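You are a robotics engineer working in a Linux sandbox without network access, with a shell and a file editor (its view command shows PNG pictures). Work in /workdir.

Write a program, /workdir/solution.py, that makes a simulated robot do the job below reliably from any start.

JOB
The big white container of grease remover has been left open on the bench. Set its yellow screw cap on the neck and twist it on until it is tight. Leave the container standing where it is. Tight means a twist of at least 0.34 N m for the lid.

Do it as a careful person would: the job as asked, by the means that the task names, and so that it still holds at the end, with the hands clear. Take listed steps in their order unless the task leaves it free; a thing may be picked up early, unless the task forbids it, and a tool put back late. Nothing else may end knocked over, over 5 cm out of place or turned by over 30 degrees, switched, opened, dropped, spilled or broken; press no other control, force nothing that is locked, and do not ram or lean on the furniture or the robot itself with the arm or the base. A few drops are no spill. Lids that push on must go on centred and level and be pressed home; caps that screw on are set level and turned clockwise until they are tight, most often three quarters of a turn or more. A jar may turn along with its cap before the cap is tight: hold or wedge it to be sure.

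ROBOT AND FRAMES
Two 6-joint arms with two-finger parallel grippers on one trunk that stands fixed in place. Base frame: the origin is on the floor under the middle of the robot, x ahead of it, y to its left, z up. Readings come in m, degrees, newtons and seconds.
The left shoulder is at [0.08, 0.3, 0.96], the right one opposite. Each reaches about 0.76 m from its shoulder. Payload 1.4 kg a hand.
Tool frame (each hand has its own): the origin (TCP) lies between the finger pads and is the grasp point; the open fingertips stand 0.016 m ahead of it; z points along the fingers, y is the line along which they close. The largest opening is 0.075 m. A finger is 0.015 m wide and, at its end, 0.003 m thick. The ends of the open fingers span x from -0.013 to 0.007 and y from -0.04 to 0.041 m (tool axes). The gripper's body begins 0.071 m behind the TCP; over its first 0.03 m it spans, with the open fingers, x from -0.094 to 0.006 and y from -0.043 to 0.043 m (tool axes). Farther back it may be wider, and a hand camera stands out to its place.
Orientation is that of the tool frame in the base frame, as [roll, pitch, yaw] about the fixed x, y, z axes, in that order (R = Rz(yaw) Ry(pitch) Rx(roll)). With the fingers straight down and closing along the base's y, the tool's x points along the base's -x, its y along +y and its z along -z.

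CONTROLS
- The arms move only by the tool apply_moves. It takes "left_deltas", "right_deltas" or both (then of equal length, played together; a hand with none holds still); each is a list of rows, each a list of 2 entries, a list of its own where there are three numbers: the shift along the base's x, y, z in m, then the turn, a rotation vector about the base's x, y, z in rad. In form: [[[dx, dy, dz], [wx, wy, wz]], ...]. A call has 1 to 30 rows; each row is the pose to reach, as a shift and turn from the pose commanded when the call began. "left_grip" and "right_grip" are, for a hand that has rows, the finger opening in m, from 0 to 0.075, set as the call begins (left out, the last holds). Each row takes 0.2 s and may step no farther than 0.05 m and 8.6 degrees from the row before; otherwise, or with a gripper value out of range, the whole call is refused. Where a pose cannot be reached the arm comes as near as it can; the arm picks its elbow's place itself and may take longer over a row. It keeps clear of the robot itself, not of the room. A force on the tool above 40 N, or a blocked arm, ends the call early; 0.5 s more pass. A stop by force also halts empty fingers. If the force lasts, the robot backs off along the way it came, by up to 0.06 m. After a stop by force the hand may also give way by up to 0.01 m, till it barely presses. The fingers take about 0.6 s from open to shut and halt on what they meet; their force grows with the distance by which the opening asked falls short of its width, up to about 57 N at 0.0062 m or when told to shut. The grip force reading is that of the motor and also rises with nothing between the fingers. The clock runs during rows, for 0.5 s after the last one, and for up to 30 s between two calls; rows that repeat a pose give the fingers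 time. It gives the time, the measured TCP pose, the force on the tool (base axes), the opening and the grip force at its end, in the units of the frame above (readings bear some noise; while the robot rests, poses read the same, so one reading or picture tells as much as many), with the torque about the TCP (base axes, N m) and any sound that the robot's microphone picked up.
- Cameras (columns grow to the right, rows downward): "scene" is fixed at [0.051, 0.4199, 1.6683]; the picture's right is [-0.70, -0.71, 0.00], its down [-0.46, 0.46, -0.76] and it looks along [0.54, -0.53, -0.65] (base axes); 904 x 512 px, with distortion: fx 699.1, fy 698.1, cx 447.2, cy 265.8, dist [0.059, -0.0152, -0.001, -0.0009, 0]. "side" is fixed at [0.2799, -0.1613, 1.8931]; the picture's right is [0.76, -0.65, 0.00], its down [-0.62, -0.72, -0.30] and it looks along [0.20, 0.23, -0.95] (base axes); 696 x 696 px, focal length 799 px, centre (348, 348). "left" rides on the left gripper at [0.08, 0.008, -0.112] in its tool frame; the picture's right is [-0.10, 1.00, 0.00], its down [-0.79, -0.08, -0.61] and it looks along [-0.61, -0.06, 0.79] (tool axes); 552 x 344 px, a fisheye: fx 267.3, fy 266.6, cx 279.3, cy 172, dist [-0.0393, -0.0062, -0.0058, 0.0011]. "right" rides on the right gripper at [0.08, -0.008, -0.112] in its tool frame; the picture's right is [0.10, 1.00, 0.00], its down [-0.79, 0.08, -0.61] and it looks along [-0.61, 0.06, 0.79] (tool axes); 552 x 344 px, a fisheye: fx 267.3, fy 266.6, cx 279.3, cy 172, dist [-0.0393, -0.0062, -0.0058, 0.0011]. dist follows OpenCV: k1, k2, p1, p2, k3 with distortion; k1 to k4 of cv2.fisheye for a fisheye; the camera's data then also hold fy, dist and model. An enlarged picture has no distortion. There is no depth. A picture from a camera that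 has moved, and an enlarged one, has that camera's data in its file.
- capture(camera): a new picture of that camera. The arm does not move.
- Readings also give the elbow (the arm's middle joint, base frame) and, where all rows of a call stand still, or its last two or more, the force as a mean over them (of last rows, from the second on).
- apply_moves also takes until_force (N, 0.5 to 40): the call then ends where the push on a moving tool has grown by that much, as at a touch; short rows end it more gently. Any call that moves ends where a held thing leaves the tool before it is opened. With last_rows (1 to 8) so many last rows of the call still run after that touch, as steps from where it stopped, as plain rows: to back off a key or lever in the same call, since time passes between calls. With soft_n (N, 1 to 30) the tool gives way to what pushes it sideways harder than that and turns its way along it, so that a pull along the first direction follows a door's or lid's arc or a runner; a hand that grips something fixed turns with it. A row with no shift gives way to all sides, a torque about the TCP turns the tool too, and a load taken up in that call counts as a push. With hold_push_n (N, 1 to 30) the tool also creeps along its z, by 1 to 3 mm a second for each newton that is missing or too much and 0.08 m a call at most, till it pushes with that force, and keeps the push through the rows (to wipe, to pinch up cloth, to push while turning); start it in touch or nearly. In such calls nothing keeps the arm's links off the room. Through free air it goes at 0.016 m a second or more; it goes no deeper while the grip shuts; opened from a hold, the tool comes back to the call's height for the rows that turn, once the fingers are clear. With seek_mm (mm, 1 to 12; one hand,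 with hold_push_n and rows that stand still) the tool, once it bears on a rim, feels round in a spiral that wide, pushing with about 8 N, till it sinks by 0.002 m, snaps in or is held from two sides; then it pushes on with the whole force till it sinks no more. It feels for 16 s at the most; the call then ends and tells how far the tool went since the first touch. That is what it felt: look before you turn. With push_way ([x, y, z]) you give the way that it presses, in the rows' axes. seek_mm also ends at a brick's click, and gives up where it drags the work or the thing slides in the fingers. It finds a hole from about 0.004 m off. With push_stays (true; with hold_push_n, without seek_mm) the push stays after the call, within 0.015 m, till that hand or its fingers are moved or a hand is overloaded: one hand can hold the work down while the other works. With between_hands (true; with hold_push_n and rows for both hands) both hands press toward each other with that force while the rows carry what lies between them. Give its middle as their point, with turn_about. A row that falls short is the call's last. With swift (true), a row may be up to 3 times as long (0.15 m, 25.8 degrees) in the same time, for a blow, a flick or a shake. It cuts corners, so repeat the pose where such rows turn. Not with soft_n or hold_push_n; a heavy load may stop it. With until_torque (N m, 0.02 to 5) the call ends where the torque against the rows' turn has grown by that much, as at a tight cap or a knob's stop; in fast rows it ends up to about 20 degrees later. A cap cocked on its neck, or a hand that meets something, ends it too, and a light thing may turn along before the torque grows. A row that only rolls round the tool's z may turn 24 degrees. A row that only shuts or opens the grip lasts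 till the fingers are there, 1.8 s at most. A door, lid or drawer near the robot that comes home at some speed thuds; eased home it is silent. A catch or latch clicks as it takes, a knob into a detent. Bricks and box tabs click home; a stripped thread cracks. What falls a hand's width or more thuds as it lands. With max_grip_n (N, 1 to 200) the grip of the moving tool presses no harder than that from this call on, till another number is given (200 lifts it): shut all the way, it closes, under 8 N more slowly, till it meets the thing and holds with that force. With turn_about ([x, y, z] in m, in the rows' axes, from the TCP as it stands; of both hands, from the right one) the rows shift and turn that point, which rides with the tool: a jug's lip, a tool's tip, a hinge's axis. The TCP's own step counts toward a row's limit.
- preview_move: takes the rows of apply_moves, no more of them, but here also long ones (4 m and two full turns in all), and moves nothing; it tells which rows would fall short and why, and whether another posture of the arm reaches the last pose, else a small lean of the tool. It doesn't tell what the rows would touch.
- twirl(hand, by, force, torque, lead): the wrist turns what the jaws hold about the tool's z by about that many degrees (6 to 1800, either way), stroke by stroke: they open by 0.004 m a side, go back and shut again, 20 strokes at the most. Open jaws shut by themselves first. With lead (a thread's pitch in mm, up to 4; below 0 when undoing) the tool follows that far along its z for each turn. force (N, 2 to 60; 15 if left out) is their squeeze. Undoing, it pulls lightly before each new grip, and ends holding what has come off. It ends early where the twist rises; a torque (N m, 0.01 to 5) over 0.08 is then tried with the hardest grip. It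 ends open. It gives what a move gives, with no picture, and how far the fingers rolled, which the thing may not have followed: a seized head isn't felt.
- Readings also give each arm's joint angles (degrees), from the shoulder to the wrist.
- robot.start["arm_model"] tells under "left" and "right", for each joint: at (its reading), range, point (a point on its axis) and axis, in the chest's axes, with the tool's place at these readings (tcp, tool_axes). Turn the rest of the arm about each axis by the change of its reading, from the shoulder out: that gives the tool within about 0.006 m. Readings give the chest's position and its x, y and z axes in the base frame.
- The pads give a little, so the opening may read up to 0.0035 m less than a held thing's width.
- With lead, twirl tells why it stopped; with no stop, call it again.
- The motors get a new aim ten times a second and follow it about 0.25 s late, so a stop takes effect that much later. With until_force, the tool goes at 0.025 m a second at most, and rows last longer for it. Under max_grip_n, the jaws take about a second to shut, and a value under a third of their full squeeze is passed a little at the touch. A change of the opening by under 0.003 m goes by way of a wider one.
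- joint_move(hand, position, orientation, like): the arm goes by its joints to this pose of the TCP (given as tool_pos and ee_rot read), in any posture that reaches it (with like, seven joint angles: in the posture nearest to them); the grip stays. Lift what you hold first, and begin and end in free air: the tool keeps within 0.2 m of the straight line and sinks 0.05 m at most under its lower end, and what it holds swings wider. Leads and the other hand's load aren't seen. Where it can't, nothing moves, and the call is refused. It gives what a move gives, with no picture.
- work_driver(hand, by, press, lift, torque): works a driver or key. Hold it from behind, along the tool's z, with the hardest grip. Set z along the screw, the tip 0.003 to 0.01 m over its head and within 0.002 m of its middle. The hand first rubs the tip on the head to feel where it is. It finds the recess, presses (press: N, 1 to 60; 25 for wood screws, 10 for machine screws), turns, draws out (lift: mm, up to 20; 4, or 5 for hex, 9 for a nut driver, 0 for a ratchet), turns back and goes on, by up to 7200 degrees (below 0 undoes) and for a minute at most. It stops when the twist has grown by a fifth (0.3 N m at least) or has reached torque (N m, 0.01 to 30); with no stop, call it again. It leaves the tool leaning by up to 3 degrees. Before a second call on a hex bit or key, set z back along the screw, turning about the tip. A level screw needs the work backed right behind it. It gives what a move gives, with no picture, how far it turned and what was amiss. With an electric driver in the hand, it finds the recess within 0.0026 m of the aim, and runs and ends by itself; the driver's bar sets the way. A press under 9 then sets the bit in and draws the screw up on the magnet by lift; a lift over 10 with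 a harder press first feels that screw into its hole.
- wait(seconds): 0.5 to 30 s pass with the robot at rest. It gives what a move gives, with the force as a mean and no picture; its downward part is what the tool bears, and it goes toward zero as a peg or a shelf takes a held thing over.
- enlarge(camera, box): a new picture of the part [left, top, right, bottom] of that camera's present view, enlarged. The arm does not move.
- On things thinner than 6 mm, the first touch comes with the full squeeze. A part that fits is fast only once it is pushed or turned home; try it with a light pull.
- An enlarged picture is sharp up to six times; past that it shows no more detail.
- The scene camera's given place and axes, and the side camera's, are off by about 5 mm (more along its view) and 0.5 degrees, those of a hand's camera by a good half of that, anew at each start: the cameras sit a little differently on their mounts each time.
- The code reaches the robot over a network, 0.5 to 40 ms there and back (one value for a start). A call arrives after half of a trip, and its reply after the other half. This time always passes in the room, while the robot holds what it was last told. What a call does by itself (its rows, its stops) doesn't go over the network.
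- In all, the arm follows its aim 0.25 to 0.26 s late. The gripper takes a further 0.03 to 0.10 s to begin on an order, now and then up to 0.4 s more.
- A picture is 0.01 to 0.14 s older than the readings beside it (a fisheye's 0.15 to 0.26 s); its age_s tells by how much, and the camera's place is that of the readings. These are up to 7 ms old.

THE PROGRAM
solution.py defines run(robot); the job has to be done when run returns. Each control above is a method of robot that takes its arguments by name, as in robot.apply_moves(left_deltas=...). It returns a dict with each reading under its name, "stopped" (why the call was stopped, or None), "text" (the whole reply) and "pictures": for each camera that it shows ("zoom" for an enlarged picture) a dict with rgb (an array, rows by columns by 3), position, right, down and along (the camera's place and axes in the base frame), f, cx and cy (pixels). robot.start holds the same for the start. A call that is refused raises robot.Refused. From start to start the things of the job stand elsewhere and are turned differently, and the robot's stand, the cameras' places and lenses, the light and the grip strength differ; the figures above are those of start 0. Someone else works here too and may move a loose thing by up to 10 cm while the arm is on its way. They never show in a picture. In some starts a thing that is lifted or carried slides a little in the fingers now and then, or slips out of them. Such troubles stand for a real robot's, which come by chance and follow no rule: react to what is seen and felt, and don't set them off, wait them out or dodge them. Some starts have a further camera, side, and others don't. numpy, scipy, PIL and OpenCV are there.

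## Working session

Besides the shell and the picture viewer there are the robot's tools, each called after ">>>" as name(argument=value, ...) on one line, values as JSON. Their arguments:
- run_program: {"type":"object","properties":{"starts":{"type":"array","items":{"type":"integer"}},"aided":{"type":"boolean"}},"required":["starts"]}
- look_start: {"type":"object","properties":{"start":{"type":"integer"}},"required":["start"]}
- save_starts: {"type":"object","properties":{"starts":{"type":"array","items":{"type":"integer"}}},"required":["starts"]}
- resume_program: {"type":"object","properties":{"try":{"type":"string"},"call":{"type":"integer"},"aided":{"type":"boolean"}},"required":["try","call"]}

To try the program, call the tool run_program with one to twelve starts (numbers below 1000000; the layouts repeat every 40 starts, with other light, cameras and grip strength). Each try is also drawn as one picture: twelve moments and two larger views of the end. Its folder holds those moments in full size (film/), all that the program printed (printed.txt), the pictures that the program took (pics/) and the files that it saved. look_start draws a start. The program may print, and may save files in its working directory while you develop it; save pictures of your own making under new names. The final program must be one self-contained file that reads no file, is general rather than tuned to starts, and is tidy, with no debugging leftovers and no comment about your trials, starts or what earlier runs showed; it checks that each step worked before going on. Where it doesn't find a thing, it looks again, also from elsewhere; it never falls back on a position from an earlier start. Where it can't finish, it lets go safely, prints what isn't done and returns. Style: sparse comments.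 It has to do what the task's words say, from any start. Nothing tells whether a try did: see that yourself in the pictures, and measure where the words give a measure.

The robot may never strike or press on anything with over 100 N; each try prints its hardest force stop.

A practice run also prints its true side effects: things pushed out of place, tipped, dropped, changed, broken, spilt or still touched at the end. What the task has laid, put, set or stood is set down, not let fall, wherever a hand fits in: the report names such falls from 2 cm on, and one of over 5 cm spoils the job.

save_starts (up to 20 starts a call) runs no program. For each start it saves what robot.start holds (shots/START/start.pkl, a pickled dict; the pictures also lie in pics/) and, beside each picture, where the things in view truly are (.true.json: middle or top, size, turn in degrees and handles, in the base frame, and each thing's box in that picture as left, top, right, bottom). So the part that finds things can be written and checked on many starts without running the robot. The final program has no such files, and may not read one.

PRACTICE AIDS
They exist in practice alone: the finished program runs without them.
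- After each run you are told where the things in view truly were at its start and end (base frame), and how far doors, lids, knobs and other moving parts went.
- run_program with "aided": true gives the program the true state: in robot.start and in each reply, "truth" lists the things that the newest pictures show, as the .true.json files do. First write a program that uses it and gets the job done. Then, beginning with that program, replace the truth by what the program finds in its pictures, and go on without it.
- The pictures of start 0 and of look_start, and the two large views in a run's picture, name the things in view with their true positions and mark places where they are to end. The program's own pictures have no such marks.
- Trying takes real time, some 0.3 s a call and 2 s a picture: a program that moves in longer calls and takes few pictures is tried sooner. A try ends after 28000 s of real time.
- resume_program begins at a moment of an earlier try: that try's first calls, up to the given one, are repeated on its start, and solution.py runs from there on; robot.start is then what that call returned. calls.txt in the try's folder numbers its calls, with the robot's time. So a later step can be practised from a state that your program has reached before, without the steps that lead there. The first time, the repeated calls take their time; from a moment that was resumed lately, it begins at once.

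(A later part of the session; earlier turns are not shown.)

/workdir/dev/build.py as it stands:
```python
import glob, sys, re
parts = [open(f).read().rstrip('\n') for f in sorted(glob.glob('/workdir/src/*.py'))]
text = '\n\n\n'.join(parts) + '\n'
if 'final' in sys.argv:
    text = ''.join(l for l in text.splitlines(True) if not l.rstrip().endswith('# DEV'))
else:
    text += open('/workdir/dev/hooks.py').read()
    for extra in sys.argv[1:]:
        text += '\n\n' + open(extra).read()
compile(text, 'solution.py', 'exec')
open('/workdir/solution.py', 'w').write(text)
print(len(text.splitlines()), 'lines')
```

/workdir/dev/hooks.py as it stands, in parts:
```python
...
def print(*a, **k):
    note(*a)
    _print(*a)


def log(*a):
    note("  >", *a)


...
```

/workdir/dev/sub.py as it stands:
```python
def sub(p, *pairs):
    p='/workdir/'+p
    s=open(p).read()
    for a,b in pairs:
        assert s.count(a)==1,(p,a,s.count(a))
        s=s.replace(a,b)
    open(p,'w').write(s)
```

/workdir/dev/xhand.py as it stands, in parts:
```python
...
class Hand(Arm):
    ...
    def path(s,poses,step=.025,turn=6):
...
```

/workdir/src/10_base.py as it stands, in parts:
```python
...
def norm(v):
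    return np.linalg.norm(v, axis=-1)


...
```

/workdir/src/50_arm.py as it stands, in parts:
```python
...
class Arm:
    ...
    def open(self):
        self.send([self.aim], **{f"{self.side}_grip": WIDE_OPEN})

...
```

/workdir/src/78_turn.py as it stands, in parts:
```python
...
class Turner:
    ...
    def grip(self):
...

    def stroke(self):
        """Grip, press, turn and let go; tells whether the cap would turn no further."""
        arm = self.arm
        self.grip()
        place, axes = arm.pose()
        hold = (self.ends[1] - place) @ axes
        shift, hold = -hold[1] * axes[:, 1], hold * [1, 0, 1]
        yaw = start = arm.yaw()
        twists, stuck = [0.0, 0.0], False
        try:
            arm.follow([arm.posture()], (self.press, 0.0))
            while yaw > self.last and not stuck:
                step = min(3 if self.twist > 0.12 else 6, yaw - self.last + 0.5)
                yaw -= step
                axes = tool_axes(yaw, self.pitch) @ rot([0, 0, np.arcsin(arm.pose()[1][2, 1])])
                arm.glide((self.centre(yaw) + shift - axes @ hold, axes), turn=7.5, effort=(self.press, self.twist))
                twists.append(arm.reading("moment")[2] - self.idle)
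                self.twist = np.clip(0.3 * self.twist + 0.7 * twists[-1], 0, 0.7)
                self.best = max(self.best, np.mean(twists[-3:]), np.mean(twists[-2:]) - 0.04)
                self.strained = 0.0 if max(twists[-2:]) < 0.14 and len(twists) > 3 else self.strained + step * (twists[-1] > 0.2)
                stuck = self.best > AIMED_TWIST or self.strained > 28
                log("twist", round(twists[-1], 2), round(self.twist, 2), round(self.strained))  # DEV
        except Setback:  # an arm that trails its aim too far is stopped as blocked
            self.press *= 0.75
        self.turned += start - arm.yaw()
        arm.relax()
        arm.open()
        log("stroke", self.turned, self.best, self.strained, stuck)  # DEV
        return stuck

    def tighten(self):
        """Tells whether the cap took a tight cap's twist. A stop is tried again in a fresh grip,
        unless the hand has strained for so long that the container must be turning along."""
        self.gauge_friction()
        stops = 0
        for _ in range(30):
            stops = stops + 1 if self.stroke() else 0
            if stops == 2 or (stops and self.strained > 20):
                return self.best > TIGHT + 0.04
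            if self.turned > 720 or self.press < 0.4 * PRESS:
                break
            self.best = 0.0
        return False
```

```bash
cd /workdir && python - <<'E'
import sys; sys.path.insert(0,'dev')
from sub import sub
sub('src/78_turn.py',
('''    def stroke(self):
        """Grip, press, turn and let go; tells whether the cap would turn no further."""
        arm = self.arm
        self.grip()
''','''    def stroke(self, after_stop):
        """Grip, press, turn and let go; tells whether the cap would turn no further."""
        arm, before = self.arm, self.ends[1].copy()
        self.grip()
        container_slides = after_stop and norm((self.ends[1] - before)[:2]) > 0.004
'''),
('''np.mean(twists[-2:]) - 0.04)
''','''np.mean(twists[-2:]) - 0.04, twists[-1] * container_slides)
'''),
('if self.stroke() else 0','if self.stroke(stops > 0) else 0'))
E
python dev/build.py && python -c "import solution" && rm -f log.txt
```

```text
1712 lines
```

>>> run_program(starts=[72,45,1002,2003,3006,4008,5009,6010,7013,8014,9015,10029], aided=true)

```text
start 72: the program ran to its end; ended at 302 s after 261 calls; force stops 0; side effects: none; picture: runs/033_start72/film.png
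truly, at the start (base frame, m): grease remover container middle [0.709, 0.103, 0.941], turned 170.0 degrees; lid middle [0.63, -0.083, 0.811], turned -90.0 degrees; tool drawer middle [0.703, -0.08, 0.687], slid to 0.0 (shut 0.0, open 0.36)
truly, at the end (base frame, m): grease remover container middle [0.706, 0.102, 0.941], turned 162.0 degrees; lid middle [0.706, 0.102, 1.076], turned -10.0 degrees; tool drawer middle [0.703, -0.08, 0.687], slid to 0.0 (shut 0.0, open 0.36)
truly, parts that move: tool drawer slides from 0 (shut) to 360 (open) mm: 0 at the start, 0 to 0 on the way, 0 at the end; height gauge lever turns from 0 (shut) to 60 (open) degrees: -0 at the start, -0 to -0 on the way, -0 at the end; gauge platen slides from 0 (shut) to 55 (open) mm: -0 at the start, -0 to -0 on the way, -0 at the end; air valve turns from 0 (shut) to 90 (open) degrees: 0 at the start, 0 to 0 on the way, 0 at the end; mastering button slides from 0 (shut) to 4 (open) mm: -0 at the start, -0 to -0 on the way, -0 at the end; gauge start button slides from 0 (shut) to 4 (open) mm: -0 at the start, -0 to -0 on the way, -0 at the end; reset button slides from 0 (shut) to 4 (open) mm: -0 at the start, -0 to -0 on the way, -0 at the end; height gauge zero button slides from 0 (shut) to 4 (open) mm: -0 at the start, -0 to -0 on the way, -0 at the end
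Done: the cap is on the container and tight.

start 45: the program ran to its end; ended at 337 s after 290 calls; force stops 0; side effects: none; picture: runs/033_start45/film.png
truly, at the start (base frame, m): grease remover container middle [0.754, 0.102, 0.941], turned 78.0 degrees; lid middle [0.63, 0.033, 0.811], turned -90.0 degrees; tool drawer middle [0.703, -0.13, 0.687], slid to 0.0 (shut 0.0, open 0.36)
truly, at the end (base frame, m): grease remover container middle [0.752, 0.102, 0.941], turned 73.0 degrees; tool drawer middle [0.703, -0.13, 0.687], slid to 0.0 (shut 0.0, open 0.36); lid middle [0.752, 0.102, 1.076], turned 0.0 degrees
truly, parts that move: tool drawer slides from 0 (shut) to 360 (open) mm: 0 at the start, 0 to 0 on the way, 0 at the end; height gauge lever turns from 0 (shut) to 60 (open) degrees: -0 at the start, -0 to -0 on the way, -0 at the end; gauge platen slides from 0 (shut) to 55 (open) mm: -0 at the start, -0 to -0 on the way, -0 at the end; height gauge zero button slides from 0 (shut) to 4 (open) mm: -0 at the start, -0 to -0 on the way, -0 at the end; gauge start button slides from 0 (shut) to 4 (open) mm: -0 at the start, -0 to -0 on the way, -0 at the end; air valve turns from 0 (shut) to 90 (open) degrees: 0 at the start, 0 to 0 on the way, 0 at the end
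Done: the cap is on the container and tight.

start 1002: the program ran to its end; ended at 289 s after 250 calls; force stops 0; side effects: none; picture: runs/033_start1002/film.png
truly, at the start (base frame, m): grease remover container middle [0.695, 0.095, 0.941], turned -58.0 degrees; lid middle [0.619, -0.14, 0.811], turned -90.0 degrees; tool drawer middle [0.753, -0.18, 0.687], slid to 0.0 (shut 0.0, open 0.36)
truly, at the end (base frame, m): grease remover container middle [0.698, 0.099, 0.941], turned -71.0 degrees; lid middle [0.698, 0.099, 1.076], turned 16.0 degrees; tool drawer middle [0.753, -0.18, 0.687], slid to 0.0 (shut 0.0, open 0.36)
truly, parts that move: tool drawer slides from 0 (shut) to 360 (open) mm: 0 at the start, 0 to 0 on the way, 0 at the end; height gauge lever turns from 0 (shut) to 60 (open) degrees: -0 at the start, -0 to -0 on the way, -0 at the end; gauge platen slides from 0 (shut) to 55 (open) mm: -0 at the start, -0 to -0 on the way, -0 at the end
Done: the cap is on the container and tight.

start 2003: the program ran to its end; ended at 325 s after 283 calls; force stops 0; side effects: none; picture: runs/033_start2003/film.png
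truly, at the start (base frame, m): grease remover container middle [0.702, 0.258, 0.941], turned 83.0 degrees; lid middle [0.58, 0.051, 0.811], turned -90.0 degrees; tool drawer middle [0.653, -0.18, 0.687], slid to 0.0 (shut 0.0, open 0.36); inspection pad middle [0.812, -0.2, 0.804], turned -87.0 degrees
truly, at the end (base frame, m): grease remover container middle [0.701, 0.257, 0.941], turned 75.0 degrees; tool drawer middle [0.653, -0.18, 0.687], slid to 0.0 (shut 0.0, open 0.36); lid middle [0.701, 0.257, 1.076], turned 14.0 degrees; inspection pad middle [0.812, -0.2, 0.804], turned -87.0 degrees
truly, parts that move: tool drawer slides from 0 (shut) to 360 (open) mm: 0 at the start, 0 to 0 on the way, 0 at the end; height gauge lever turns from 0 (shut) to 60 (open) degrees: -0 at the start, -0 to -0 on the way, -0 at the end; gauge platen slides from 0 (shut) to 55 (open) mm: -0 at the start, -0 to -0 on the way, -0 at the end; gauge start button slides from 0 (shut) to 4 (open) mm: -0 at the start, -0 to -0 on the way, -0 at the end; mastering button slides from 0 (shut) to 4 (open) mm: -0 at the start, -0 to -0 on the way, -0 at the end; reset button slides from 0 (shut) to 4 (open) mm: -0 at the start, -0 to -0 on the way, -0 at the end; air valve turns from 0 (shut) to 90 (open) degrees: 0 at the start, 0 to 0 on the way, 0 at the end; belt speed dial turns from 0 (shut) to 120 (open) degrees: 60 at the start, 60 to 60 on the way, 60 at the end
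Done: the cap is on the container and tight.

start 3006: the program ran to its end; ended at 312 s after 269 calls; force stops 0; side effects: none; picture: runs/033_start3006/film.png
truly, at the start (base frame, m): grease remover container middle [0.64, 0.129, 0.941], turned -160.0 degrees; lid middle [0.661, -0.09, 0.811], turned -90.0 degrees; tool drawer middle [0.653, -0.13, 0.687], slid to 0.0 (shut 0.0, open 0.36); inspection pad middle [0.812, -0.15, 0.804], turned -87.0 degrees
truly, at the end (base frame, m): grease remover container middle [0.641, 0.131, 0.941], turned -169.0 degrees; lid middle [0.641, 0.131, 1.076], turned 12.0 degrees; tool drawer middle [0.653, -0.13, 0.687], slid to 0.0 (shut 0.0, open 0.36); inspection pad middle [0.812, -0.15, 0.804], turned -87.0 degrees
truly, parts that move: tool drawer slides from 0 (shut) to 360 (open) mm: 0 at the start, 0 to 0 on the way, 0 at the end; height gauge lever turns from 0 (shut) to 60 (open) degrees: -0 at the start, -0 to -0 on the way, -0 at the end; gauge platen slides from 0 (shut) to 55 (open) mm: -0 at the start, -0 to -0 on the way, -0 at the end; air valve turns from 0 (shut) to 90 (open) degrees: 0 at the start, 0 to 0 on the way, 0 at the end; gauge start button slides from 0 (shut) to 4 (open) mm: -0 at the start, -0 to -0 on the way, -0 at the end; mastering button slides from 0 (shut) to 4 (open) mm: -0 at the start, -0 to -0 on the way, -0 at the end; reset button slides from 0 (shut) to 4 (open) mm: -0 at the start, -0 to -0 on the way, -0 at the end; height gauge zero button slides from 0 (shut) to 4 (open) mm: -0 at the start, -0 to -0 on the way, -0 at the end
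Done: the cap is on the container and tight.

start 4008: the program ran to its end; ended at 312 s after 279 calls; force stops 0; side effects: none; picture: runs/033_start4008/film.png
truly, at the start (base frame, m): grease remover container middle [0.601, 0.138, 0.941], turned -62.0 degrees; tool drawer middle [0.653, -0.13, 0.687], slid to 0.0 (shut 0.0, open 0.36); lid middle [0.7, -0.09, 0.811], turned -90.0 degrees; inspection pad middle [0.812, -0.15, 0.804], turned -87.0 degrees
truly, at the end (base frame, m): grease remover container middle [0.6, 0.138, 0.941], turned -73.0 degrees; lid middle [0.6, 0.138, 1.076], turned 14.0 degrees; tool drawer middle [0.653, -0.13, 0.687], slid to 0.0 (shut 0.0, open 0.36); inspection pad middle [0.812, -0.15, 0.804], turned -87.0 degrees
truly, parts that move: tool drawer slides from 0 (shut) to 360 (open) mm: 0 at the start, 0 to 0 on the way, 0 at the end; height gauge lever turns from 0 (shut) to 60 (open) degrees: -0 at the start, -0 to -0 on the way, -0 at the end; gauge platen slides from 0 (shut) to 55 (open) mm: -0 at the start, -0 to -0 on the way, -0 at the end; air valve turns from 0 (shut) to 90 (open) degrees: 0 at the start, 0 to 0 on the way, 0 at the end; gauge start button slides from 0 (shut) to 4 (open) mm: -0 at the start, -0 to -0 on the way, -0 at the end; mastering button slides from 0 (shut) to 4 (open) mm: -0 at the start, -0 to -0 on the way, -0 at the end; reset button slides from 0 (shut) to 4 (open) mm: -0 at the start, -0 to -0 on the way, -0 at the end; height gauge zero button slides from 0 (shut) to 4 (open) mm: -0 at the start, -0 to -0 on the way, -0 at the end
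Done: the cap is on the container and tight.

start 5009: the program ran to its end; ended at 289 s after 250 calls; force stops 0; side effects: none; picture: runs/033_start5009/film.png
truly, at the start (base frame, m): grease remover container middle [0.63, -0.05, 0.941], turned -132.0 degrees; lid middle [0.63, -0.243, 0.811], turned -90.0 degrees; tool drawer middle [0.703, -0.13, 0.687], slid to 0.0 (shut 0.0, open 0.36)
truly, at the end (base frame, m): grease remover container middle [0.63, -0.046, 0.941], turned -138.0 degrees; lid middle [0.63, -0.046, 1.076], turned 16.0 degrees; tool drawer middle [0.703, -0.13, 0.687], slid to 0.0 (shut 0.0, open 0.36)
truly, parts that move: tool drawer slides from 0 (shut) to 360 (open) mm: 0 at the start, 0 to 0 on the way, 0 at the end; air valve turns from 0 (shut) to 90 (open) degrees: 0 at the start, 0 to 0 on the way, 0 at the end; height gauge lever turns from 0 (shut) to 60 (open) degrees: -0 at the start, -0 to -0 on the way, -0 at the end; gauge platen slides from 0 (shut) to 55 (open) mm: -0 at the start, -0 to -0 on the way, -0 at the end
Done: the cap is on the container and tight.

start 6010: the program ran to its end; ended at 313 s after 267 calls; force stops 0; side effects: none; picture: runs/033_start6010/film.png
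truly, at the start (base frame, m): grease remover container middle [0.695, 0.166, 0.941], turned -140.0 degrees; lid middle [0.63, -0.022, 0.811], turned -90.0 degrees; tool drawer middle [0.703, -0.13, 0.687], slid to 0.0 (shut 0.0, open 0.36)
truly, at the end (base frame, m): grease remover container middle [0.694, 0.166, 0.941], turned -147.0 degrees; lid middle [0.694, 0.166, 1.076], turned 12.0 degrees; tool drawer middle [0.703, -0.13, 0.687], slid to 0.0 (shut 0.0, open 0.36)
truly, parts that move: tool drawer slides from 0 (shut) to 360 (open) mm: 0 at the start, 0 to 0 on the way, 0 at the end; height gauge lever turns from 0 (shut) to 60 (open) degrees: -0 at the start, -0 to -0 on the way, -0 at the end; gauge platen slides from 0 (shut) to 55 (open) mm: -0 at the start, -0 to -0 on the way, -0 at the end; height gauge zero button slides from 0 (shut) to 4 (open) mm: -0 at the start, -0 to -0 on the way, -0 at the end; gauge start button slides from 0 (shut) to 4 (open) mm: -0 at the start, -0 to -0 on the way, -0 at the end; mastering button slides from 0 (shut) to 4 (open) mm: -0 at the start, -0 to -0 on the way, -0 at the end
Done: the cap is on the container and tight.

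start 7013: the program ran to its end; ended at 294 s after 256 calls; force stops 0; side effects: none; picture: runs/033_start7013/film.png
truly, at the start (base frame, m): grease remover container middle [0.59, 0.006, 0.941], turned -79.0 degrees; lid middle [0.63, -0.201, 0.811], turned -90.0 degrees; tool drawer middle [0.703, -0.13, 0.687], slid to 0.0 (shut 0.0, open 0.36)
truly, at the end (base frame, m): grease remover container middle [0.591, 0.011, 0.941], turned -85.0 degrees; lid middle [0.591, 0.011, 1.076], turned 22.0 degrees; tool drawer middle [0.703, -0.13, 0.687], slid to 0.0 (shut 0.0, open 0.36)
truly, parts that move: tool drawer slides from 0 (shut) to 360 (open) mm: 0 at the start, 0 to 0 on the way, 0 at the end; air valve turns from 0 (shut) to 90 (open) degrees: 0 at the start, 0 to 0 on the way, 0 at the end; height gauge lever turns from 0 (shut) to 60 (open) degrees: -0 at the start, -0 to -0 on the way, -0 at the end; gauge platen slides from 0 (shut) to 55 (open) mm: -0 at the start, -0 to -0 on the way, -0 at the end; reset button slides from 0 (shut) to 4 (open) mm: -0 at the start, -0 to -0 on the way, -0 at the end; mastering button slides from 0 (shut) to 4 (open) mm: -0 at the start, -0 to -0 on the way, -0 at the end
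Done: the cap is on the container and tight.

start 8014: the program ran to its end; ended at 266 s after 228 calls; force stops 0; side effects: none; picture: runs/033_start8014/film.png
truly, at the start (base frame, m): grease remover container middle [0.611, 0.083, 0.941], turned -128.0 degrees; lid middle [0.54, -0.09, 0.811], turned -90.0 degrees; tool drawer middle [0.653, -0.13, 0.687], slid to 0.0 (shut 0.0, open 0.36); inspection pad middle [0.812, -0.15, 0.804], turned -87.0 degrees
truly, at the end (base frame, m): grease remover container middle [0.61, 0.082, 0.941], turned -135.0 degrees; lid middle [0.61, 0.082, 1.076], turned -6.0 degrees; tool drawer middle [0.653, -0.13, 0.687], slid to 0.0 (shut 0.0, open 0.36)
truly, parts that move: tool drawer slides from 0 (shut) to 360 (open) mm: 0 at the start, 0 to 0 on the way, 0 at the end; height gauge lever turns from 0 (shut) to 60 (open) degrees: -0 at the start, -0 to -0 on the way, -0 at the end; gauge platen slides from 0 (shut) to 55 (open) mm: -0 at the start, -0 to -0 on the way, -0 at the end; height gauge zero button slides from 0 (shut) to 4 (open) mm: -0 at the start, -0 to -0 on the way, -0 at the end
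Done: the cap is on the container and tight.

start 9015: the program ran to its end; ended at 311 s after 278 calls; force stops 0; side effects: none; picture: runs/033_start9015/film.png
truly, at the start (base frame, m): grease remover container middle [0.68, 0.02, 0.941], turned 103.0 degrees; lid middle [0.63, -0.146, 0.811], turned -90.0 degrees; tool drawer middle [0.703, -0.13, 0.687], slid to 0.0 (shut 0.0, open 0.36)
truly, at the end (base frame, m): grease remover container middle [0.679, 0.019, 0.941], turned 94.0 degrees; tool drawer middle [0.703, -0.13, 0.687], slid to 0.0 (shut 0.0, open 0.36); lid middle [0.679, 0.019, 1.076], turned -40.0 degrees
truly, parts that move: tool drawer slides from 0 (shut) to 360 (open) mm: 0 at the start, 0 to 0 on the way, 0 at the end; height gauge lever turns from 0 (shut) to 60 (open) degrees: -0 at the start, -0 to -0 on the way, -0 at the end; air valve turns from 0 (shut) to 90 (open) degrees: 0 at the start, 0 to 0 on the way, 0 at the end; gauge platen slides from 0 (shut) to 55 (open) mm: -0 at the start, -0 to -0 on the way, -0 at the end; mastering button slides from 0 (shut) to 4 (open) mm: -0 at the start, -0 to -0 on the way, -0 at the end; gauge start button slides from 0 (shut) to 4 (open) mm: -0 at the start, -0 to -0 on the way, -0 at the end; reset button slides from 0 (shut) to 4 (open) mm: -0 at the start, -0 to -0 on the way, -0 at the end; height gauge zero button slides from 0 (shut) to 4 (open) mm: -0 at the start, -0 to -0 on the way, -0 at the end
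Done: the cap is on the container and tight.

start 10029: the program ran to its end; ended at 287 s after 245 calls; force stops 0; side effects: none; picture: runs/033_start10029/film.png
truly, at the start (base frame, m): grease remover container middle [0.663, 0.078, 0.941], turned -168.0 degrees; lid middle [0.726, -0.14, 0.811], turned -90.0 degrees; tool drawer middle [0.753, -0.18, 0.687], slid to 0.0 (shut 0.0, open 0.36)
truly, at the end (base frame, m): grease remover container middle [0.665, 0.081, 0.941], turned -177.0 degrees; lid middle [0.665, 0.081, 1.076], turned 6.0 degrees; tool drawer middle [0.753, -0.18, 0.687], slid to 0.0 (shut 0.0, open 0.36)
truly, parts that move: tool drawer slides from 0 (shut) to 360 (open) mm: 0 at the start, 0 to 0 on the way, 0 at the end; height gauge lever turns from 0 (shut) to 60 (open) degrees: -0 at the start, -0 to -0 on the way, -0 at the end; gauge platen slides from 0 (shut) to 55 (open) mm: -0 at the start, -0 to -0 on the way, -0 at the end; gauge start button slides from 0 (shut) to 4 (open) mm: -0 at the start, -0 to -0 on the way, -0 at the end; mastering button slides from 0 (shut) to 4 (open) mm: -0 at the start, -0 to -0 on the way, -0 at the end; height gauge zero button slides from 0 (shut) to 4 (open) mm: -0 at the start, -0 to -0 on the way, -0 at the end; air valve turns from 0 (shut) to 90 (open) degrees: 0 at the start, 0 to 0 on the way, 0 at the end; reset button slides from 0 (shut) to 4 (open) mm: -0 at the start, -0 to -0 on the way, -0 at the end
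Done: the cap is on the container and tight.
```

```bash
cd /workdir; python dev/ramp.py 033; grep -c "Setback\|regrip" runs/033_start*/log.txt; for r in runs/033_start*; do echo $r $(grep -c "held" $r/log.txt) $(grep "held" $r/log.txt | grep -c False) $(grep -m1 "survey" $r/log.txt | grep -o "\['.*"); done
```

```text
033_start1002 total 262 jug turn -13.0 shift [3. 4.] tilt 0 | 243:0.08 244:0.04 249:0.25 252:0.27 255:0.23 256:0.09 259:0.56 261:0.44 261:0.06 262:0.52 263:0.43 262:0.47
033_start10029 total 262 jug turn -9.0 shift [2. 3.] tilt 0 | 242:0.06 247:0.13 253:0.34 256:0.44 258:0.24 259:0.35 260:0.42 261:0.54 262:0.51
033_start2003 total 262 jug turn -8.0 shift [-1. -1.] tilt 0 | 241:0.11 242:0.04 247:0.18 250:0.28 253:0.35 256:0.43 259:0.49 261:0.53 261:0.38 262:0.48 262:0.54
033_start3006 total 262 jug turn -9.0 shift [1. 2.] tilt 0 | 240:0.01 241:0.06 248:0.16 251:0.22 254:0.32 256:0.43 260:0.46 261:0.47 261:0.23 262:0.49 262:0.49
033_start4008 total 262 jug turn -11.0 shift [-1.  0.] tilt 0 | 238:0.01 244:0.05 245:0.00 250:0.16 256:0.42 258:0.36 261:0.45 262:0.50 262:0.40 262:0.44 263:0.57
033_start45 total 260 jug turn -5.0 shift [-2.  0.] tilt 0 | 238:0.01 243:0.09 250:0.27 253:0.24 253:0.18 255:0.30 257:0.40 259:0.43 260:0.54
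033_start5009 total 261 jug turn -6.0 shift [0. 4.] tilt 0 | 241:0.04 241:0.00 247:0.10 253:0.35 256:0.26 259:0.46 259:0.42 260:0.43 261:0.49
033_start6010 total 261 jug turn -7.0 shift [-1.  0.] tilt 0 | 242:0.06 242:0.02 248:0.19 251:0.28 254:0.33 256:0.40 258:0.56 260:0.30 261:0.56 262:0.55
033_start7013 total 261 jug turn -6.0 shift [1. 5.] tilt 0 | 239:0.11 244:0.06 250:0.27 252:0.22 254:0.26 255:0.38 257:0.38 258:0.42 261:0.57
033_start72 total 261 jug turn -8.0 shift [-3. -1.] tilt 0 | 242:0.02 243:-0.04 248:0.12 255:0.32 256:0.46 259:0.47 261:0.41 262:0.48 262:0.51
033_start8014 total 262 jug turn -7.0 shift [-1. -1.] tilt 0 | 239:-0.10 241:-0.09 247:0.18 250:0.23 253:0.29 256:0.41 258:0.50 260:0.40 262:0.35 262:0.54 262:0.50
033_start9015 total 262 jug turn -8.0 shift [-1. -1.] tilt 0 | 238:0.03 238:-0.01 244:0.10 250:0.24 253:0.32 256:0.37 258:0.50 260:0.58 261:0.34 262:0.58 262:0.41
224 8 225.4 0.015 0.034
228 10 230.1 0.023 0.046
232 6 234.3 0.027 0.037
236 8 237.5 0.027 0.064
240 9 241.7 0.042 0.056
244 7 245.7 0.114 0.048
248 12 249.6 0.222 0.051
252 14 253.5 0.296 0.043
256 20 257.4 0.426 0.08
260 10 260.7 0.449 0.086
runs/033_start1002/log.txt:0
runs/033_start10029/log.txt:0
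runs/033_start2003/log.txt:0
runs/033_start3006/log.txt:0
runs/033_start4008/log.txt:0
runs/033_start45/log.txt:0
runs/033_start5009/log.txt:0
runs/033_start6010/log.txt:0
runs/033_start7013/log.txt:1
runs/033_start72/log.txt:0
runs/033_start8014/log.txt:0
runs/033_start9015/log.txt:0
runs/033_start1002 10 0 ['side', 'scene']
runs/033_start10029 6 0 ['side', 'scene']
runs/033_start2003 10 0 ['side', 'scene']
runs/033_start3006 7 0 ['side', 'scene']
runs/033_start4008 10 0 ['side', 'scene']
runs/033_start45 7 0 ['side', 'scene']
runs/033_start5009 7 0 ['side', 'scene']
runs/033_start6010 7 0 ['side', 'scene']
runs/033_start7013 6 0 ['side', 'scene']
runs/033_start72 6 0 ['side', 'scene']
runs/033_start8014 6 0 ['side', 'scene']
runs/033_start9015 9 0 ['side', 'scene']
```

View /workdir/runs/033_start72/film.png

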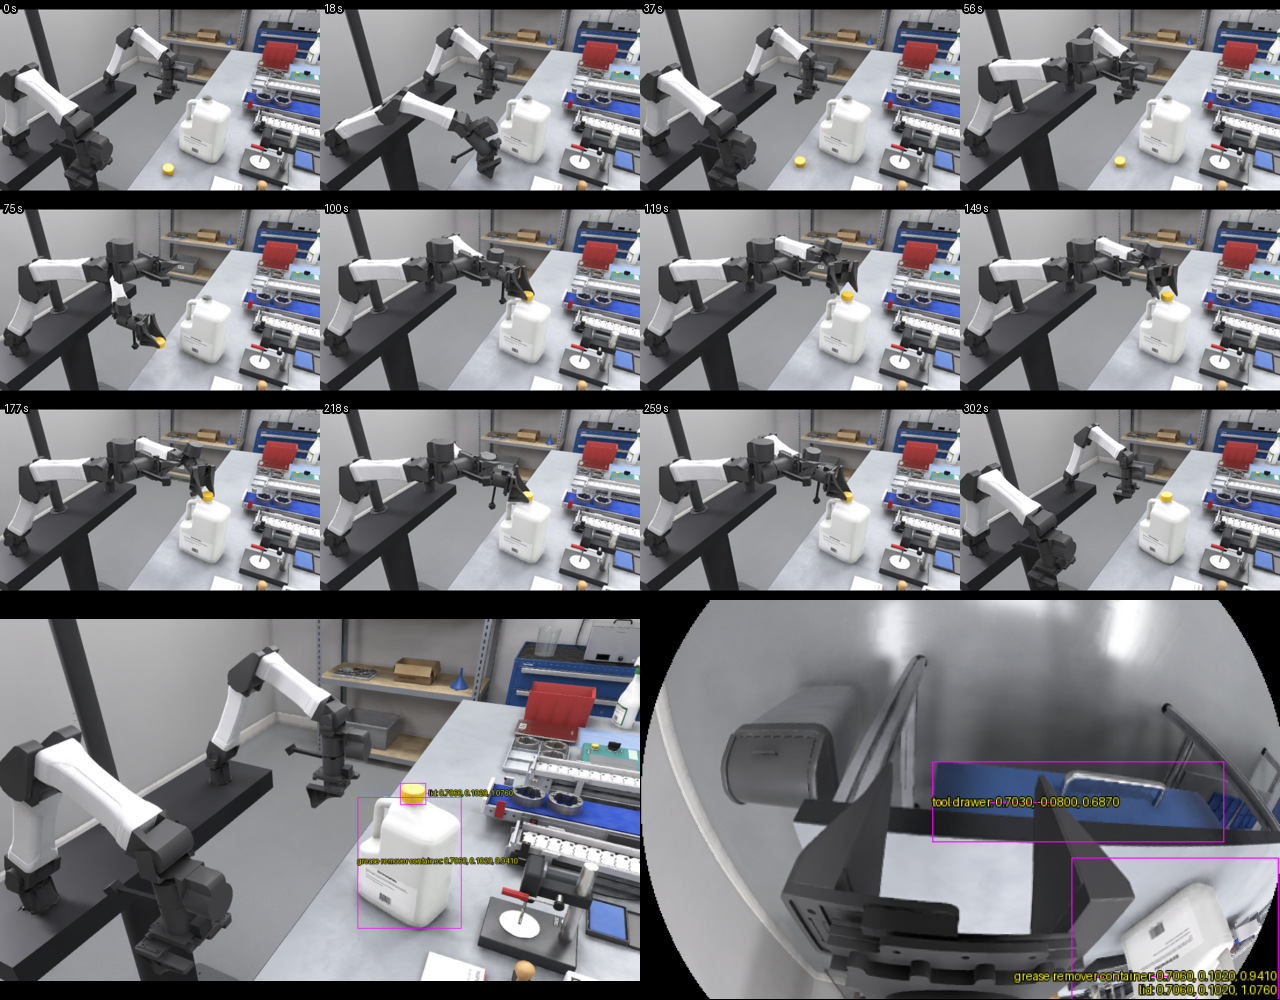

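```bash
cd /workdir && grep -n -B12 -A8 "Setback\|regrip" runs/033_start7013/log.txt | cut -c1-190; for d in shots/* runs/*; do ls $d/pics/000_side.png >/dev/null 2>&1 || echo -n "$d "; done; ls shots | wc -l
```

```text
43-  > jug side 0.62 [0.5825 0.0025 1.071 ] 282 False
44-  > neck side [0.5819 0.0034 1.071 ] [0.0004 0.0001 1.    ] 0.97
45-  > own right True 1.07 [ 0.5711 -0.1838  0.7934] d [104.2  -1.8 -98.3] tilt [ 1.5 -0.6]
46-  > calibrate right [ 0.9  0.3 17.6] [ 0.6 -6.9  6.8 -3.6  0.9 -1. ] [ 1.1  0.2 -0.2 -0.4 -0.2]
47-t69 r n8 [ 0.5695 -0.1846  0.8237] [12.4 29.7  1.2] F[-2 -1  1] Mz-0.01 w74.9 lid [0.58 -0.18 0.811] y-88.0 t0 jug[0.59 0.006] y-79.0 t0  
48-  > own right True 0.97 [ 0.5781 -0.183   0.8241] d [ 25.3  -2.1 -29.8] tilt [ 0.5 -0. ]
49-  > calibrate right [ -6.1  -0.5 -13.1] [ 0.6 -5.4  8.6 -6.9  0.8 -1.1] [0.1 0.  0.2 1.1 0.2]
50-t72 r n9 [ 0.5938 -0.1805  0.7853] [12.8 10.8  1.3] F[-2  0  4] Mz-0.04 w74.9 lid [0.58 -0.18 0.811] y-88.0 t0 jug[0.59 0.006] y-79.0 t0  
51-t74 r n4 [ 0.5937 -0.1805  0.7852] [12.8 10.5  1.3] F[ 0 -1  2] Mz-0.05 w74.9 lid [0.58 -0.18 0.811] y-88.0 t0 jug[0.59 0.006] y-79.0 t0  
52-t76 r n1 [ 0.5939 -0.1812  0.785 ] [12.7 10.5  1.1] F[1 1 2] Mz-0.02 w46.0 lid [0.58 -0.18 0.811] y-88.0 t0 jug[0.59 0.006] y-79.0 t0  
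53-t78 r n10 [ 0.5983 -0.1801  0.9085] [12.7 10.3  1. ] F[ 0  0 -3] Mz-0.04 w46.0 lid [0.583 -0.179 0.932] y-88.0 t0 jug[0.59 0.006] y-79.0 t0  
54-  > own right True 0.94 [ 0.5764 -0.1811  0.9326] d [5.8 1.  6.2] tilt [1.3 0.6]
55:  > regrip [0.0016 0.0014 0.0061]
56-t83 r n13 [ 0.595  -0.1813  0.7855] [12.7 10.4  1.1] F[0 1 2] Mz-0.06 w46.0 lid [0.581 -0.179 0.811] y-88.0 t0 jug[0.59 0.006] y-79.0 t0  
57-t84 r n1 [ 0.5954 -0.1808  0.7859] [12.7 10.2  1.2] F[-1  1 -1] Mz-0.04 w74.9 lid [0.581 -0.179 0.811] y-88.0 t0 jug[0.59 0.006] y-79.0 t0  
58-t85 r n4 [ 0.5962 -0.1785  0.7924] [12.9 11.   1.2] F[ 2  0 -5] Mz0.00 w74.9 lid [0.581 -0.179 0.811] y-88.0 t0 jug[0.59 0.006] y-79.0 t0  
59-t86 r n1 [ 0.5954 -0.1792  0.7911] [12.8 11.8  1.1] F[2 0 0] Mz-0.02 w46.4 lid [0.581 -0.179 0.812] y-88.0 t0 jug[0.59 0.006] y-79.0 t0  
60-t89 r n10 [ 0.6002 -0.1783  0.9139] [12.9 11.4  1.2] F[ 1  0 -3] Mz0.05 w46.4 lid [0.585 -0.178 0.932] y-88.0 t0 jug[0.59 0.006] y-79.0 t0  
61-  > own right True 1.08 [ 0.5774 -0.1793  0.9322] d [4.6 1.2 1.2] tilt [1.  0.2]
62-  > jug side 0.62 [0.5825 0.0025 1.071 ] 282 False
63-  > neck side [0.5819 0.0034 1.071 ] [0.0004 0.0001 1.    ] 0.97
runs/008_start14 runs/010_start14 runs/011_start14 runs/012_start14 runs/013_start14 runs/014_start14 runs/015_start14 runs/019_start14 runs/021_start5 runs/022_start5 runs/023_start5 runs/024_start5 runs/025_start5 runs/026_start5 runs/027_start5 50
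```

```bash
cd /workdir && python - <<'E'
import glob,re,numpy as np
for f in sorted(glob.glob('runs/03[1-9]_*/log.txt')):
    held=False;prev=None;out=[];lastlid=None;lastjug=None;w=75
    for l in open(f):
        m=re.match(r't(\d+) ([lr]) .* w([\d.]+) lid (rel)?\[(.*?)\] y(\S+) t(\d+) jug\[(.*?)\]',l)
        if m:
            w=float(m[3]); 
            if not(40<w<50): prev=None
            if not m[4]:
                lid=np.array(m[5].split(),float)
                if lastlid is not None and w>70 and lw>70 and np.abs(lid-lastlid).max()>0.004: out.append(f'lidmoved t{m[1]} {lid-lastlid}')
                lastlid=lid
            jug=np.array(m[8].split(),float)
            if lastjug is not None and np.abs(jug-lastjug).max()>0.004: out.append(f'jugmoved t{m[1]} {jug-lastjug}')
            lastjug=jug; lw=w
            if int(m[7])>8: out.append(f'tilt{m[7]}@t{m[1]}')
        m=re.match(r'  > own (\w+) True (\S+) .* d \[(.*?)\] tilt \[(.*?)\]',l)
        if m and 40<w<50:
            d=np.array(m[3].split(),float)
            if prev is not None and np.abs(d-prev).max()>1.5: out.append(f'slid {(d-prev).round(1)}')
            prev=d
    if out: print(f[5:-8],out)
E
```

```text
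031_start4 ['slid [1.6 0.2 0.7]']
```

>>> run_program(starts=[120016,230019,340025,450026,560027,670030,780033,890034,911116,123437,654359,777764])

```text
start 120016: the program ran to its end; ended at 326 s after 282 calls; force stops 0; side effects: none; picture: runs/034_start120016/film.png
truly, at the start (base frame, m): grease remover container middle [0.649, 0.123, 0.941], turned -17.0 degrees; lid middle [0.665, -0.09, 0.811], turned -90.0 degrees; tool drawer middle [0.703, -0.13, 0.687], slid to 0.0 (shut 0.0, open 0.36)
truly, at the end (base frame, m): grease remover container middle [0.647, 0.124, 0.941], turned -28.0 degrees; lid middle [0.647, 0.124, 1.076], turned 18.0 degrees; tool drawer middle [0.703, -0.13, 0.687], slid to 0.0 (shut 0.0, open 0.36)
truly, parts that move: tool drawer slides from 0 (shut) to 360 (open) mm: 0 at the start, 0 to 0 on the way, 0 at the end; height gauge lever turns from 0 (shut) to 60 (open) degrees: -0 at the start, -0 to -0 on the way, -0 at the end; gauge platen slides from 0 (shut) to 55 (open) mm: -0 at the start, -0 to -0 on the way, -0 at the end; gauge start button slides from 0 (shut) to 4 (open) mm: -0 at the start, -0 to -0 on the way, -0 at the end; mastering button slides from 0 (shut) to 4 (open) mm: -0 at the start, -0 to -0 on the way, -0 at the end; air valve turns from 0 (shut) to 90 (open) degrees: 0 at the start, 0 to 0 on the way, 0 at the end; reset button slides from 0 (shut) to 4 (open) mm: -0 at the start, -0 to -0 on the way, -0 at the end; belt speed dial turns from 0 (shut) to 120 (open) degrees: 60 at the start, 60 to 60 on the way, 60 at the end
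Done: the cap is on the container and tight.

start 230019: the program ran to its end; ended at 529 s after 450 calls; force stops 0; side effects: none; picture: runs/034_start230019/film.png
truly, at the start (base frame, m): grease remover container middle [0.69, 0.028, 0.941], turned -167.0 degrees; lid middle [0.68, -0.213, 0.811], turned -90.0 degrees
truly, at the end (base frame, m): grease remover container middle [0.689, 0.029, 0.941], turned -178.0 degrees; lid middle [0.689, 0.029, 1.076], turned -13.0 degrees
truly, parts that move: tool drawer slides from 0 (shut) to 360 (open) mm: 0 at the start, 0 to 0 on the way, 0 at the end; air valve turns from 0 (shut) to 90 (open) degrees: 0 at the start, 0 to 0 on the way, 0 at the end; height gauge lever turns from 0 (shut) to 60 (open) degrees: -0 at the start, -0 to -0 on the way, -0 at the end; belt speed dial turns from 0 (shut) to 120 (open) degrees: 60 at the start, 60 to 60 on the way, 60 at the end; reset button slides from 0 (shut) to 4 (open) mm: -0 at the start, -0 to -0 on the way, -0 at the end; gauge platen slides from 0 (shut) to 55 (open) mm: -0 at the start, -0 to -0 on the way, -0 at the end
Setback: the cap does not come to lie where it can be gripped.
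Setback: the cap does not come to lie where it can be gripped.
Done: the cap is on the container and tight.

start 340025: the program ran to its end; ended at 309 s after 262 calls; force stops 0; side effects: none; picture: runs/034_start340025/film.png
truly, at the start (base frame, m): grease remover container middle [0.564, 0.216, 0.941], turned -77.0 degrees; tool drawer middle [0.653, -0.13, 0.687], slid to 0.0 (shut 0.0, open 0.36); lid middle [0.58, 0.028, 0.811], turned -90.0 degrees; inspection pad middle [0.812, -0.15, 0.804], turned -87.0 degrees
truly, at the end (base frame, m): grease remover container middle [0.562, 0.219, 0.941], turned -92.0 degrees; lid middle [0.562, 0.219, 1.076], turned 4.0 degrees; tool drawer middle [0.653, -0.13, 0.687], slid to 0.0 (shut 0.0, open 0.36); inspection pad middle [0.812, -0.15, 0.804], turned -87.0 degrees
truly, parts that move: tool drawer slides from 0 (shut) to 360 (open) mm: 0 at the start, 0 to 0 on the way, 0 at the end; height gauge lever turns from 0 (shut) to 60 (open) degrees: -0 at the start, -0 to -0 on the way, -0 at the end; gauge platen slides from 0 (shut) to 55 (open) mm: -0 at the start, -0 to -0 on the way, -0 at the end; height gauge zero button slides from 0 (shut) to 4 (open) mm: -0 at the start, -0 to -0 on the way, -0 at the end
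Done: the cap is on the container and tight.

start 450026: the program ran to its end; ended at 315 s after 263 calls; force stops 0; side effects: none; picture: runs/034_start450026/film.png
truly, at the start (base frame, m): grease remover container middle [0.677, 0.249, 0.941], turned -173.0 degrees; lid middle [0.63, 0.009, 0.811], turned -90.0 degrees; tool drawer middle [0.703, -0.13, 0.687], slid to 0.0 (shut 0.0, open 0.36)
truly, at the end (base frame, m): grease remover container middle [0.677, 0.25, 0.941], turned -178.0 degrees; lid middle [0.677, 0.25, 1.076], turned 18.0 degrees; tool drawer middle [0.703, -0.13, 0.687], slid to 0.0 (shut 0.0, open 0.36)
truly, parts that move: tool drawer slides from 0 (shut) to 360 (open) mm: 0 at the start, 0 to 0 on the way, 0 at the end; height gauge lever turns from 0 (shut) to 60 (open) degrees: -0 at the start, -0 to -0 on the way, -0 at the end; gauge platen slides from 0 (shut) to 55 (open) mm: -0 at the start, -0 to -0 on the way, -0 at the end; height gauge zero button slides from 0 (shut) to 4 (open) mm: -0 at the start, -0 to -0 on the way, -0 at the end; air valve turns from 0 (shut) to 90 (open) degrees: 0 at the start, 0 to 0 on the way, 0 at the end
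Done: the cap is on the container and tight.

start 560027: the program ran to its end; ended at 298 s after 249 calls; force stops 0; side effects: none; picture: runs/034_start560027/film.png
truly, at the start (base frame, m): grease remover container middle [0.602, 0.263, 0.941], turned 93.0 degrees; tool drawer middle [0.653, -0.18, 0.687], slid to 0.0 (shut 0.0, open 0.36); lid middle [0.58, 0.004, 0.811], turned -90.0 degrees; inspection pad middle [0.812, -0.2, 0.804], turned -87.0 degrees
truly, at the end (base frame, m): grease remover container middle [0.602, 0.264, 0.941], turned 85.0 degrees; lid middle [0.602, 0.264, 1.076], turned 20.0 degrees; tool drawer middle [0.653, -0.18, 0.687], slid to 0.0 (shut 0.0, open 0.36); inspection pad middle [0.812, -0.2, 0.804], turned -87.0 degrees
truly, parts that move: tool drawer slides from 0 (shut) to 360 (open) mm: 0 at the start, 0 to 0 on the way, 0 at the end; height gauge lever turns from 0 (shut) to 60 (open) degrees: -0 at the start, -0 to -0 on the way, -0 at the end; gauge platen slides from 0 (shut) to 55 (open) mm: -0 at the start, -0 to -0 on the way, -0 at the end; height gauge zero button slides from 0 (shut) to 4 (open) mm: -0 at the start, -0 to -0 on the way, -0 at the end; gauge start button slides from 0 (shut) to 4 (open) mm: -0 at the start, -0 to -0 on the way, -0 at the end; mastering button slides from 0 (shut) to 4 (open) mm: -0 at the start, -0 to -0 on the way, -0 at the end; reset button slides from 0 (shut) to 4 (open) mm: -0 at the start, -0 to -0 on the way, -0 at the end
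Done: the cap is on the container and tight.

start 670030: the program ran to its end; ended at 313 s after 265 calls; force stops 0; side effects: none; picture: runs/034_start670030/film.png
truly, at the start (base frame, m): grease remover container middle [0.623, 0.248, 0.941], turned 76.0 degrees; lid middle [0.63, 0.01, 0.811], turned -90.0 degrees; tool drawer middle [0.703, -0.18, 0.687], slid to 0.0 (shut 0.0, open 0.36)
truly, at the end (base frame, m): grease remover container middle [0.622, 0.247, 0.941], turned 70.0 degrees; lid middle [0.622, 0.247, 1.076], turned 8.0 degrees; tool drawer middle [0.703, -0.18, 0.687], slid to 0.0 (shut 0.0, open 0.36)
truly, parts that move: tool drawer slides from 0 (shut) to 360 (open) mm: 0 at the start, 0 to 0 on the way, 0 at the end; height gauge lever turns from 0 (shut) to 60 (open) degrees: -0 at the start, -0 to -0 on the way, -0 at the end; gauge platen slides from 0 (shut) to 55 (open) mm: -0 at the start, -0 to -0 on the way, -0 at the end; height gauge zero button slides from 0 (shut) to 4 (open) mm: -0 at the start, -0 to -0 on the way, -0 at the end
Done: the cap is on the container and tight.

start 780033: the program ran to its end; ended at 317 s after 264 calls; force stops 0; side effects: none; picture: runs/034_start780033/film.png
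truly, at the start (base frame, m): grease remover container middle [0.639, 0.065, 0.941], turned -84.0 degrees; lid middle [0.683, -0.14, 0.811], turned -90.0 degrees; tool drawer middle [0.703, -0.18, 0.687], slid to 0.0 (shut 0.0, open 0.36)
truly, at the end (base frame, m): grease remover container middle [0.636, 0.063, 0.941], turned -90.0 degrees; tool drawer middle [0.703, -0.18, 0.687], slid to 0.0 (shut 0.0, open 0.36); lid middle [0.636, 0.063, 1.076], turned -4.0 degrees
truly, parts that move: tool drawer slides from 0 (shut) to 360 (open) mm: 0 at the start, 0 to 0 on the way, 0 at the end; height gauge lever turns from 0 (shut) to 60 (open) degrees: -0 at the start, -0 to -0 on the way, -0 at the end; gauge platen slides from 0 (shut) to 55 (open) mm: -0 at the start, -0 to -0 on the way, -0 at the end; air valve turns from 0 (shut) to 90 (open) degrees: 0 at the start, 0 to 0 on the way, 0 at the end; gauge start button slides from 0 (shut) to 4 (open) mm: -0 at the start, -0 to -0 on the way, -0 at the end; mastering button slides from 0 (shut) to 4 (open) mm: -0 at the start, -0 to -0 on the way, -0 at the end; reset button slides from 0 (shut) to 4 (open) mm: -0 at the start, -0 to -0 on the way, -0 at the end; belt speed dial turns from 0 (shut) to 120 (open) degrees: 60 at the start, 60 to 60 on the way, 60 at the end
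Done: the cap is on the container and tight.

start 890034: the program ran to its end; ended at 317 s after 268 calls; force stops 0; side effects: none; picture: runs/034_start890034/film.png
truly, at the start (base frame, m): grease remover container middle [0.654, 0.1, 0.941], turned -96.0 degrees; lid middle [0.68, -0.091, 0.811], turned -90.0 degrees; tool drawer middle [0.753, -0.18, 0.687], slid to 0.0 (shut 0.0, open 0.36)
truly, at the end (base frame, m): grease remover container middle [0.655, 0.102, 0.941], turned -106.0 degrees; lid middle [0.655, 0.102, 1.076], turned -1.0 degrees; tool drawer middle [0.753, -0.18, 0.687], slid to 0.0 (shut 0.0, open 0.36)
truly, parts that move: tool drawer slides from 0 (shut) to 360 (open) mm: 0 at the start, 0 to 0 on the way, 0 at the end; height gauge lever turns from 0 (shut) to 60 (open) degrees: -0 at the start, -0 to -0 on the way, -0 at the end; gauge platen slides from 0 (shut) to 55 (open) mm: -0 at the start, -0 to -0 on the way, -0 at the end; height gauge zero button slides from 0 (shut) to 4 (open) mm: -0 at the start, -0 to -0 on the way, -0 at the end; gauge start button slides from 0 (shut) to 4 (open) mm: -0 at the start, -0 to -0 on the way, -0 at the end
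Done: the cap is on the container and tight.

start 911116: the program ran to its end; ended at 295 s after 247 calls; force stops 0; side effects: none; picture: runs/034_start911116/film.png
truly, at the start (base frame, m): grease remover container middle [0.688, 0.312, 0.941], turned -39.0 degrees; lid middle [0.63, 0.08, 0.811], turned -90.0 degrees; tool drawer middle [0.703, -0.13, 0.687], slid to 0.0 (shut 0.0, open 0.36)
truly, at the end (base frame, m): grease remover container middle [0.688, 0.312, 0.941], turned -41.0 degrees; lid middle [0.688, 0.312, 1.076], turned 28.0 degrees; tool drawer middle [0.703, -0.13, 0.687], slid to 0.0 (shut 0.0, open 0.36)
truly, parts that move: tool drawer slides from 0 (shut) to 360 (open) mm: 0 at the start, 0 to 0 on the way, 0 at the end; height gauge lever turns from 0 (shut) to 60 (open) degrees: -0 at the start, -0 to -0 on the way, -0 at the end; gauge platen slides from 0 (shut) to 55 (open) mm: -0 at the start, -0 to -0 on the way, -0 at the end; height gauge zero button slides from 0 (shut) to 4 (open) mm: -0 at the start, -0 to -0 on the way, -0 at the end
Done: the cap is on the container and tight.

start 123437: the program ran to its end; ended at 337 s after 280 calls; force stops 0; side effects: none; picture: runs/034_start123437/film.png
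truly, at the start (base frame, m): grease remover container middle [0.658, 0.223, 0.941], turned 61.0 degrees; lid middle [0.63, 0.034, 0.811], turned -90.0 degrees; tool drawer middle [0.703, -0.08, 0.687], slid to 0.0 (shut 0.0, open 0.36)
truly, at the end (base frame, m): grease remover container middle [0.658, 0.225, 0.941], turned 54.0 degrees; lid middle [0.658, 0.225, 1.076], turned 15.0 degrees; tool drawer middle [0.703, -0.08, 0.687], slid to 0.0 (shut 0.0, open 0.36)
truly, parts that move: tool drawer slides from 0 (shut) to 360 (open) mm: 0 at the start, 0 to 0 on the way, 0 at the end; height gauge lever turns from 0 (shut) to 60 (open) degrees: -0 at the start, -0 to -0 on the way, -0 at the end; gauge platen slides from 0 (shut) to 55 (open) mm: -0 at the start, -0 to -0 on the way, -0 at the end; air valve turns from 0 (shut) to 90 (open) degrees: 0 at the start, 0 to 0 on the way, 0 at the end
Done: the cap is on the container and tight.

start 654359: the program ran to its end; ended at 304 s after 262 calls; force stops 0; side effects: none; picture: runs/034_start654359/film.png
truly, at the start (base frame, m): grease remover container middle [0.613, 0.09, 0.941], turned 101.0 degrees; lid middle [0.646, -0.14, 0.811], turned -90.0 degrees; tool drawer middle [0.653, -0.18, 0.687], slid to 0.0 (shut 0.0, open 0.36); inspection pad middle [0.812, -0.2, 0.804], turned -87.0 degrees
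truly, at the end (base frame, m): grease remover container middle [0.616, 0.093, 0.941], turned 88.0 degrees; tool drawer middle [0.653, -0.18, 0.687], slid to 0.0 (shut 0.0, open 0.36); lid middle [0.616, 0.093, 1.076], turned 12.0 degrees; inspection pad middle [0.812, -0.2, 0.804], turned -87.0 degrees
truly, parts that move: tool drawer slides from 0 (shut) to 360 (open) mm: 0 at the start, 0 to 0 on the way, 0 at the end; height gauge lever turns from 0 (shut) to 60 (open) degrees: -0 at the start, -0 to -0 on the way, -0 at the end; gauge platen slides from 0 (shut) to 55 (open) mm: -0 at the start, -0 to -0 on the way, -0 at the end; air valve turns from 0 (shut) to 90 (open) degrees: 0 at the start, 0 to 0 on the way, 0 at the end; gauge start button slides from 0 (shut) to 4 (open) mm: -0 at the start, -0 to -0 on the way, -0 at the end; mastering button slides from 0 (shut) to 4 (open) mm: -0 at the start, -0 to -0 on the way, -0 at the end; height gauge zero button slides from 0 (shut) to 4 (open) mm: -0 at the start, -0 to -0 on the way, -0 at the end; reset button slides from 0 (shut) to 4 (open) mm: -0 at the start, -0 to -0 on the way, -0 at the end
Done: the cap is on the container and tight.

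start 777764: the program ran to its end; ended at 317 s after 256 calls; force stops 0; side effects: none; picture: runs/034_start777764/film.png
truly, at the start (base frame, m): grease remover container middle [0.744, 0.12, 0.941], turned 173.0 degrees; lid middle [0.667, -0.09, 0.811], turned -90.0 degrees; tool drawer middle [0.703, -0.13, 0.687], slid to 0.0 (shut 0.0, open 0.36)
truly, at the end (base frame, m): grease remover container middle [0.744, 0.121, 0.941], turned 165.0 degrees; tool drawer middle [0.703, -0.13, 0.687], slid to 0.0 (shut 0.0, open 0.36); lid middle [0.744, 0.121, 1.076], turned -6.0 degrees
truly, parts that move: tool drawer slides from 0 (shut) to 360 (open) mm: 0 at the start, 0 to 0 on the way, 0 at the end; height gauge lever turns from 0 (shut) to 60 (open) degrees: -0 at the start, -0 to -0 on the way, -0 at the end; gauge platen slides from 0 (shut) to 55 (open) mm: -0 at the start, -0 to -0 on the way, -0 at the end; air valve turns from 0 (shut) to 90 (open) degrees: 0 at the start, 0 to 0 on the way, 0 at the end; gauge start button slides from 0 (shut) to 4 (open) mm: -0 at the start, -0 to -0 on the way, -0 at the end; mastering button slides from 0 (shut) to 4 (open) mm: -0 at the start, -0 to -0 on the way, -0 at the end; height gauge zero button slides from 0 (shut) to 4 (open) mm: -0 at the start, -0 to -0 on the way, -0 at the end; reset button slides from 0 (shut) to 4 (open) mm: -0 at the start, -0 to -0 on the way, -0 at the end
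Done: the cap is on the container and tight.
```

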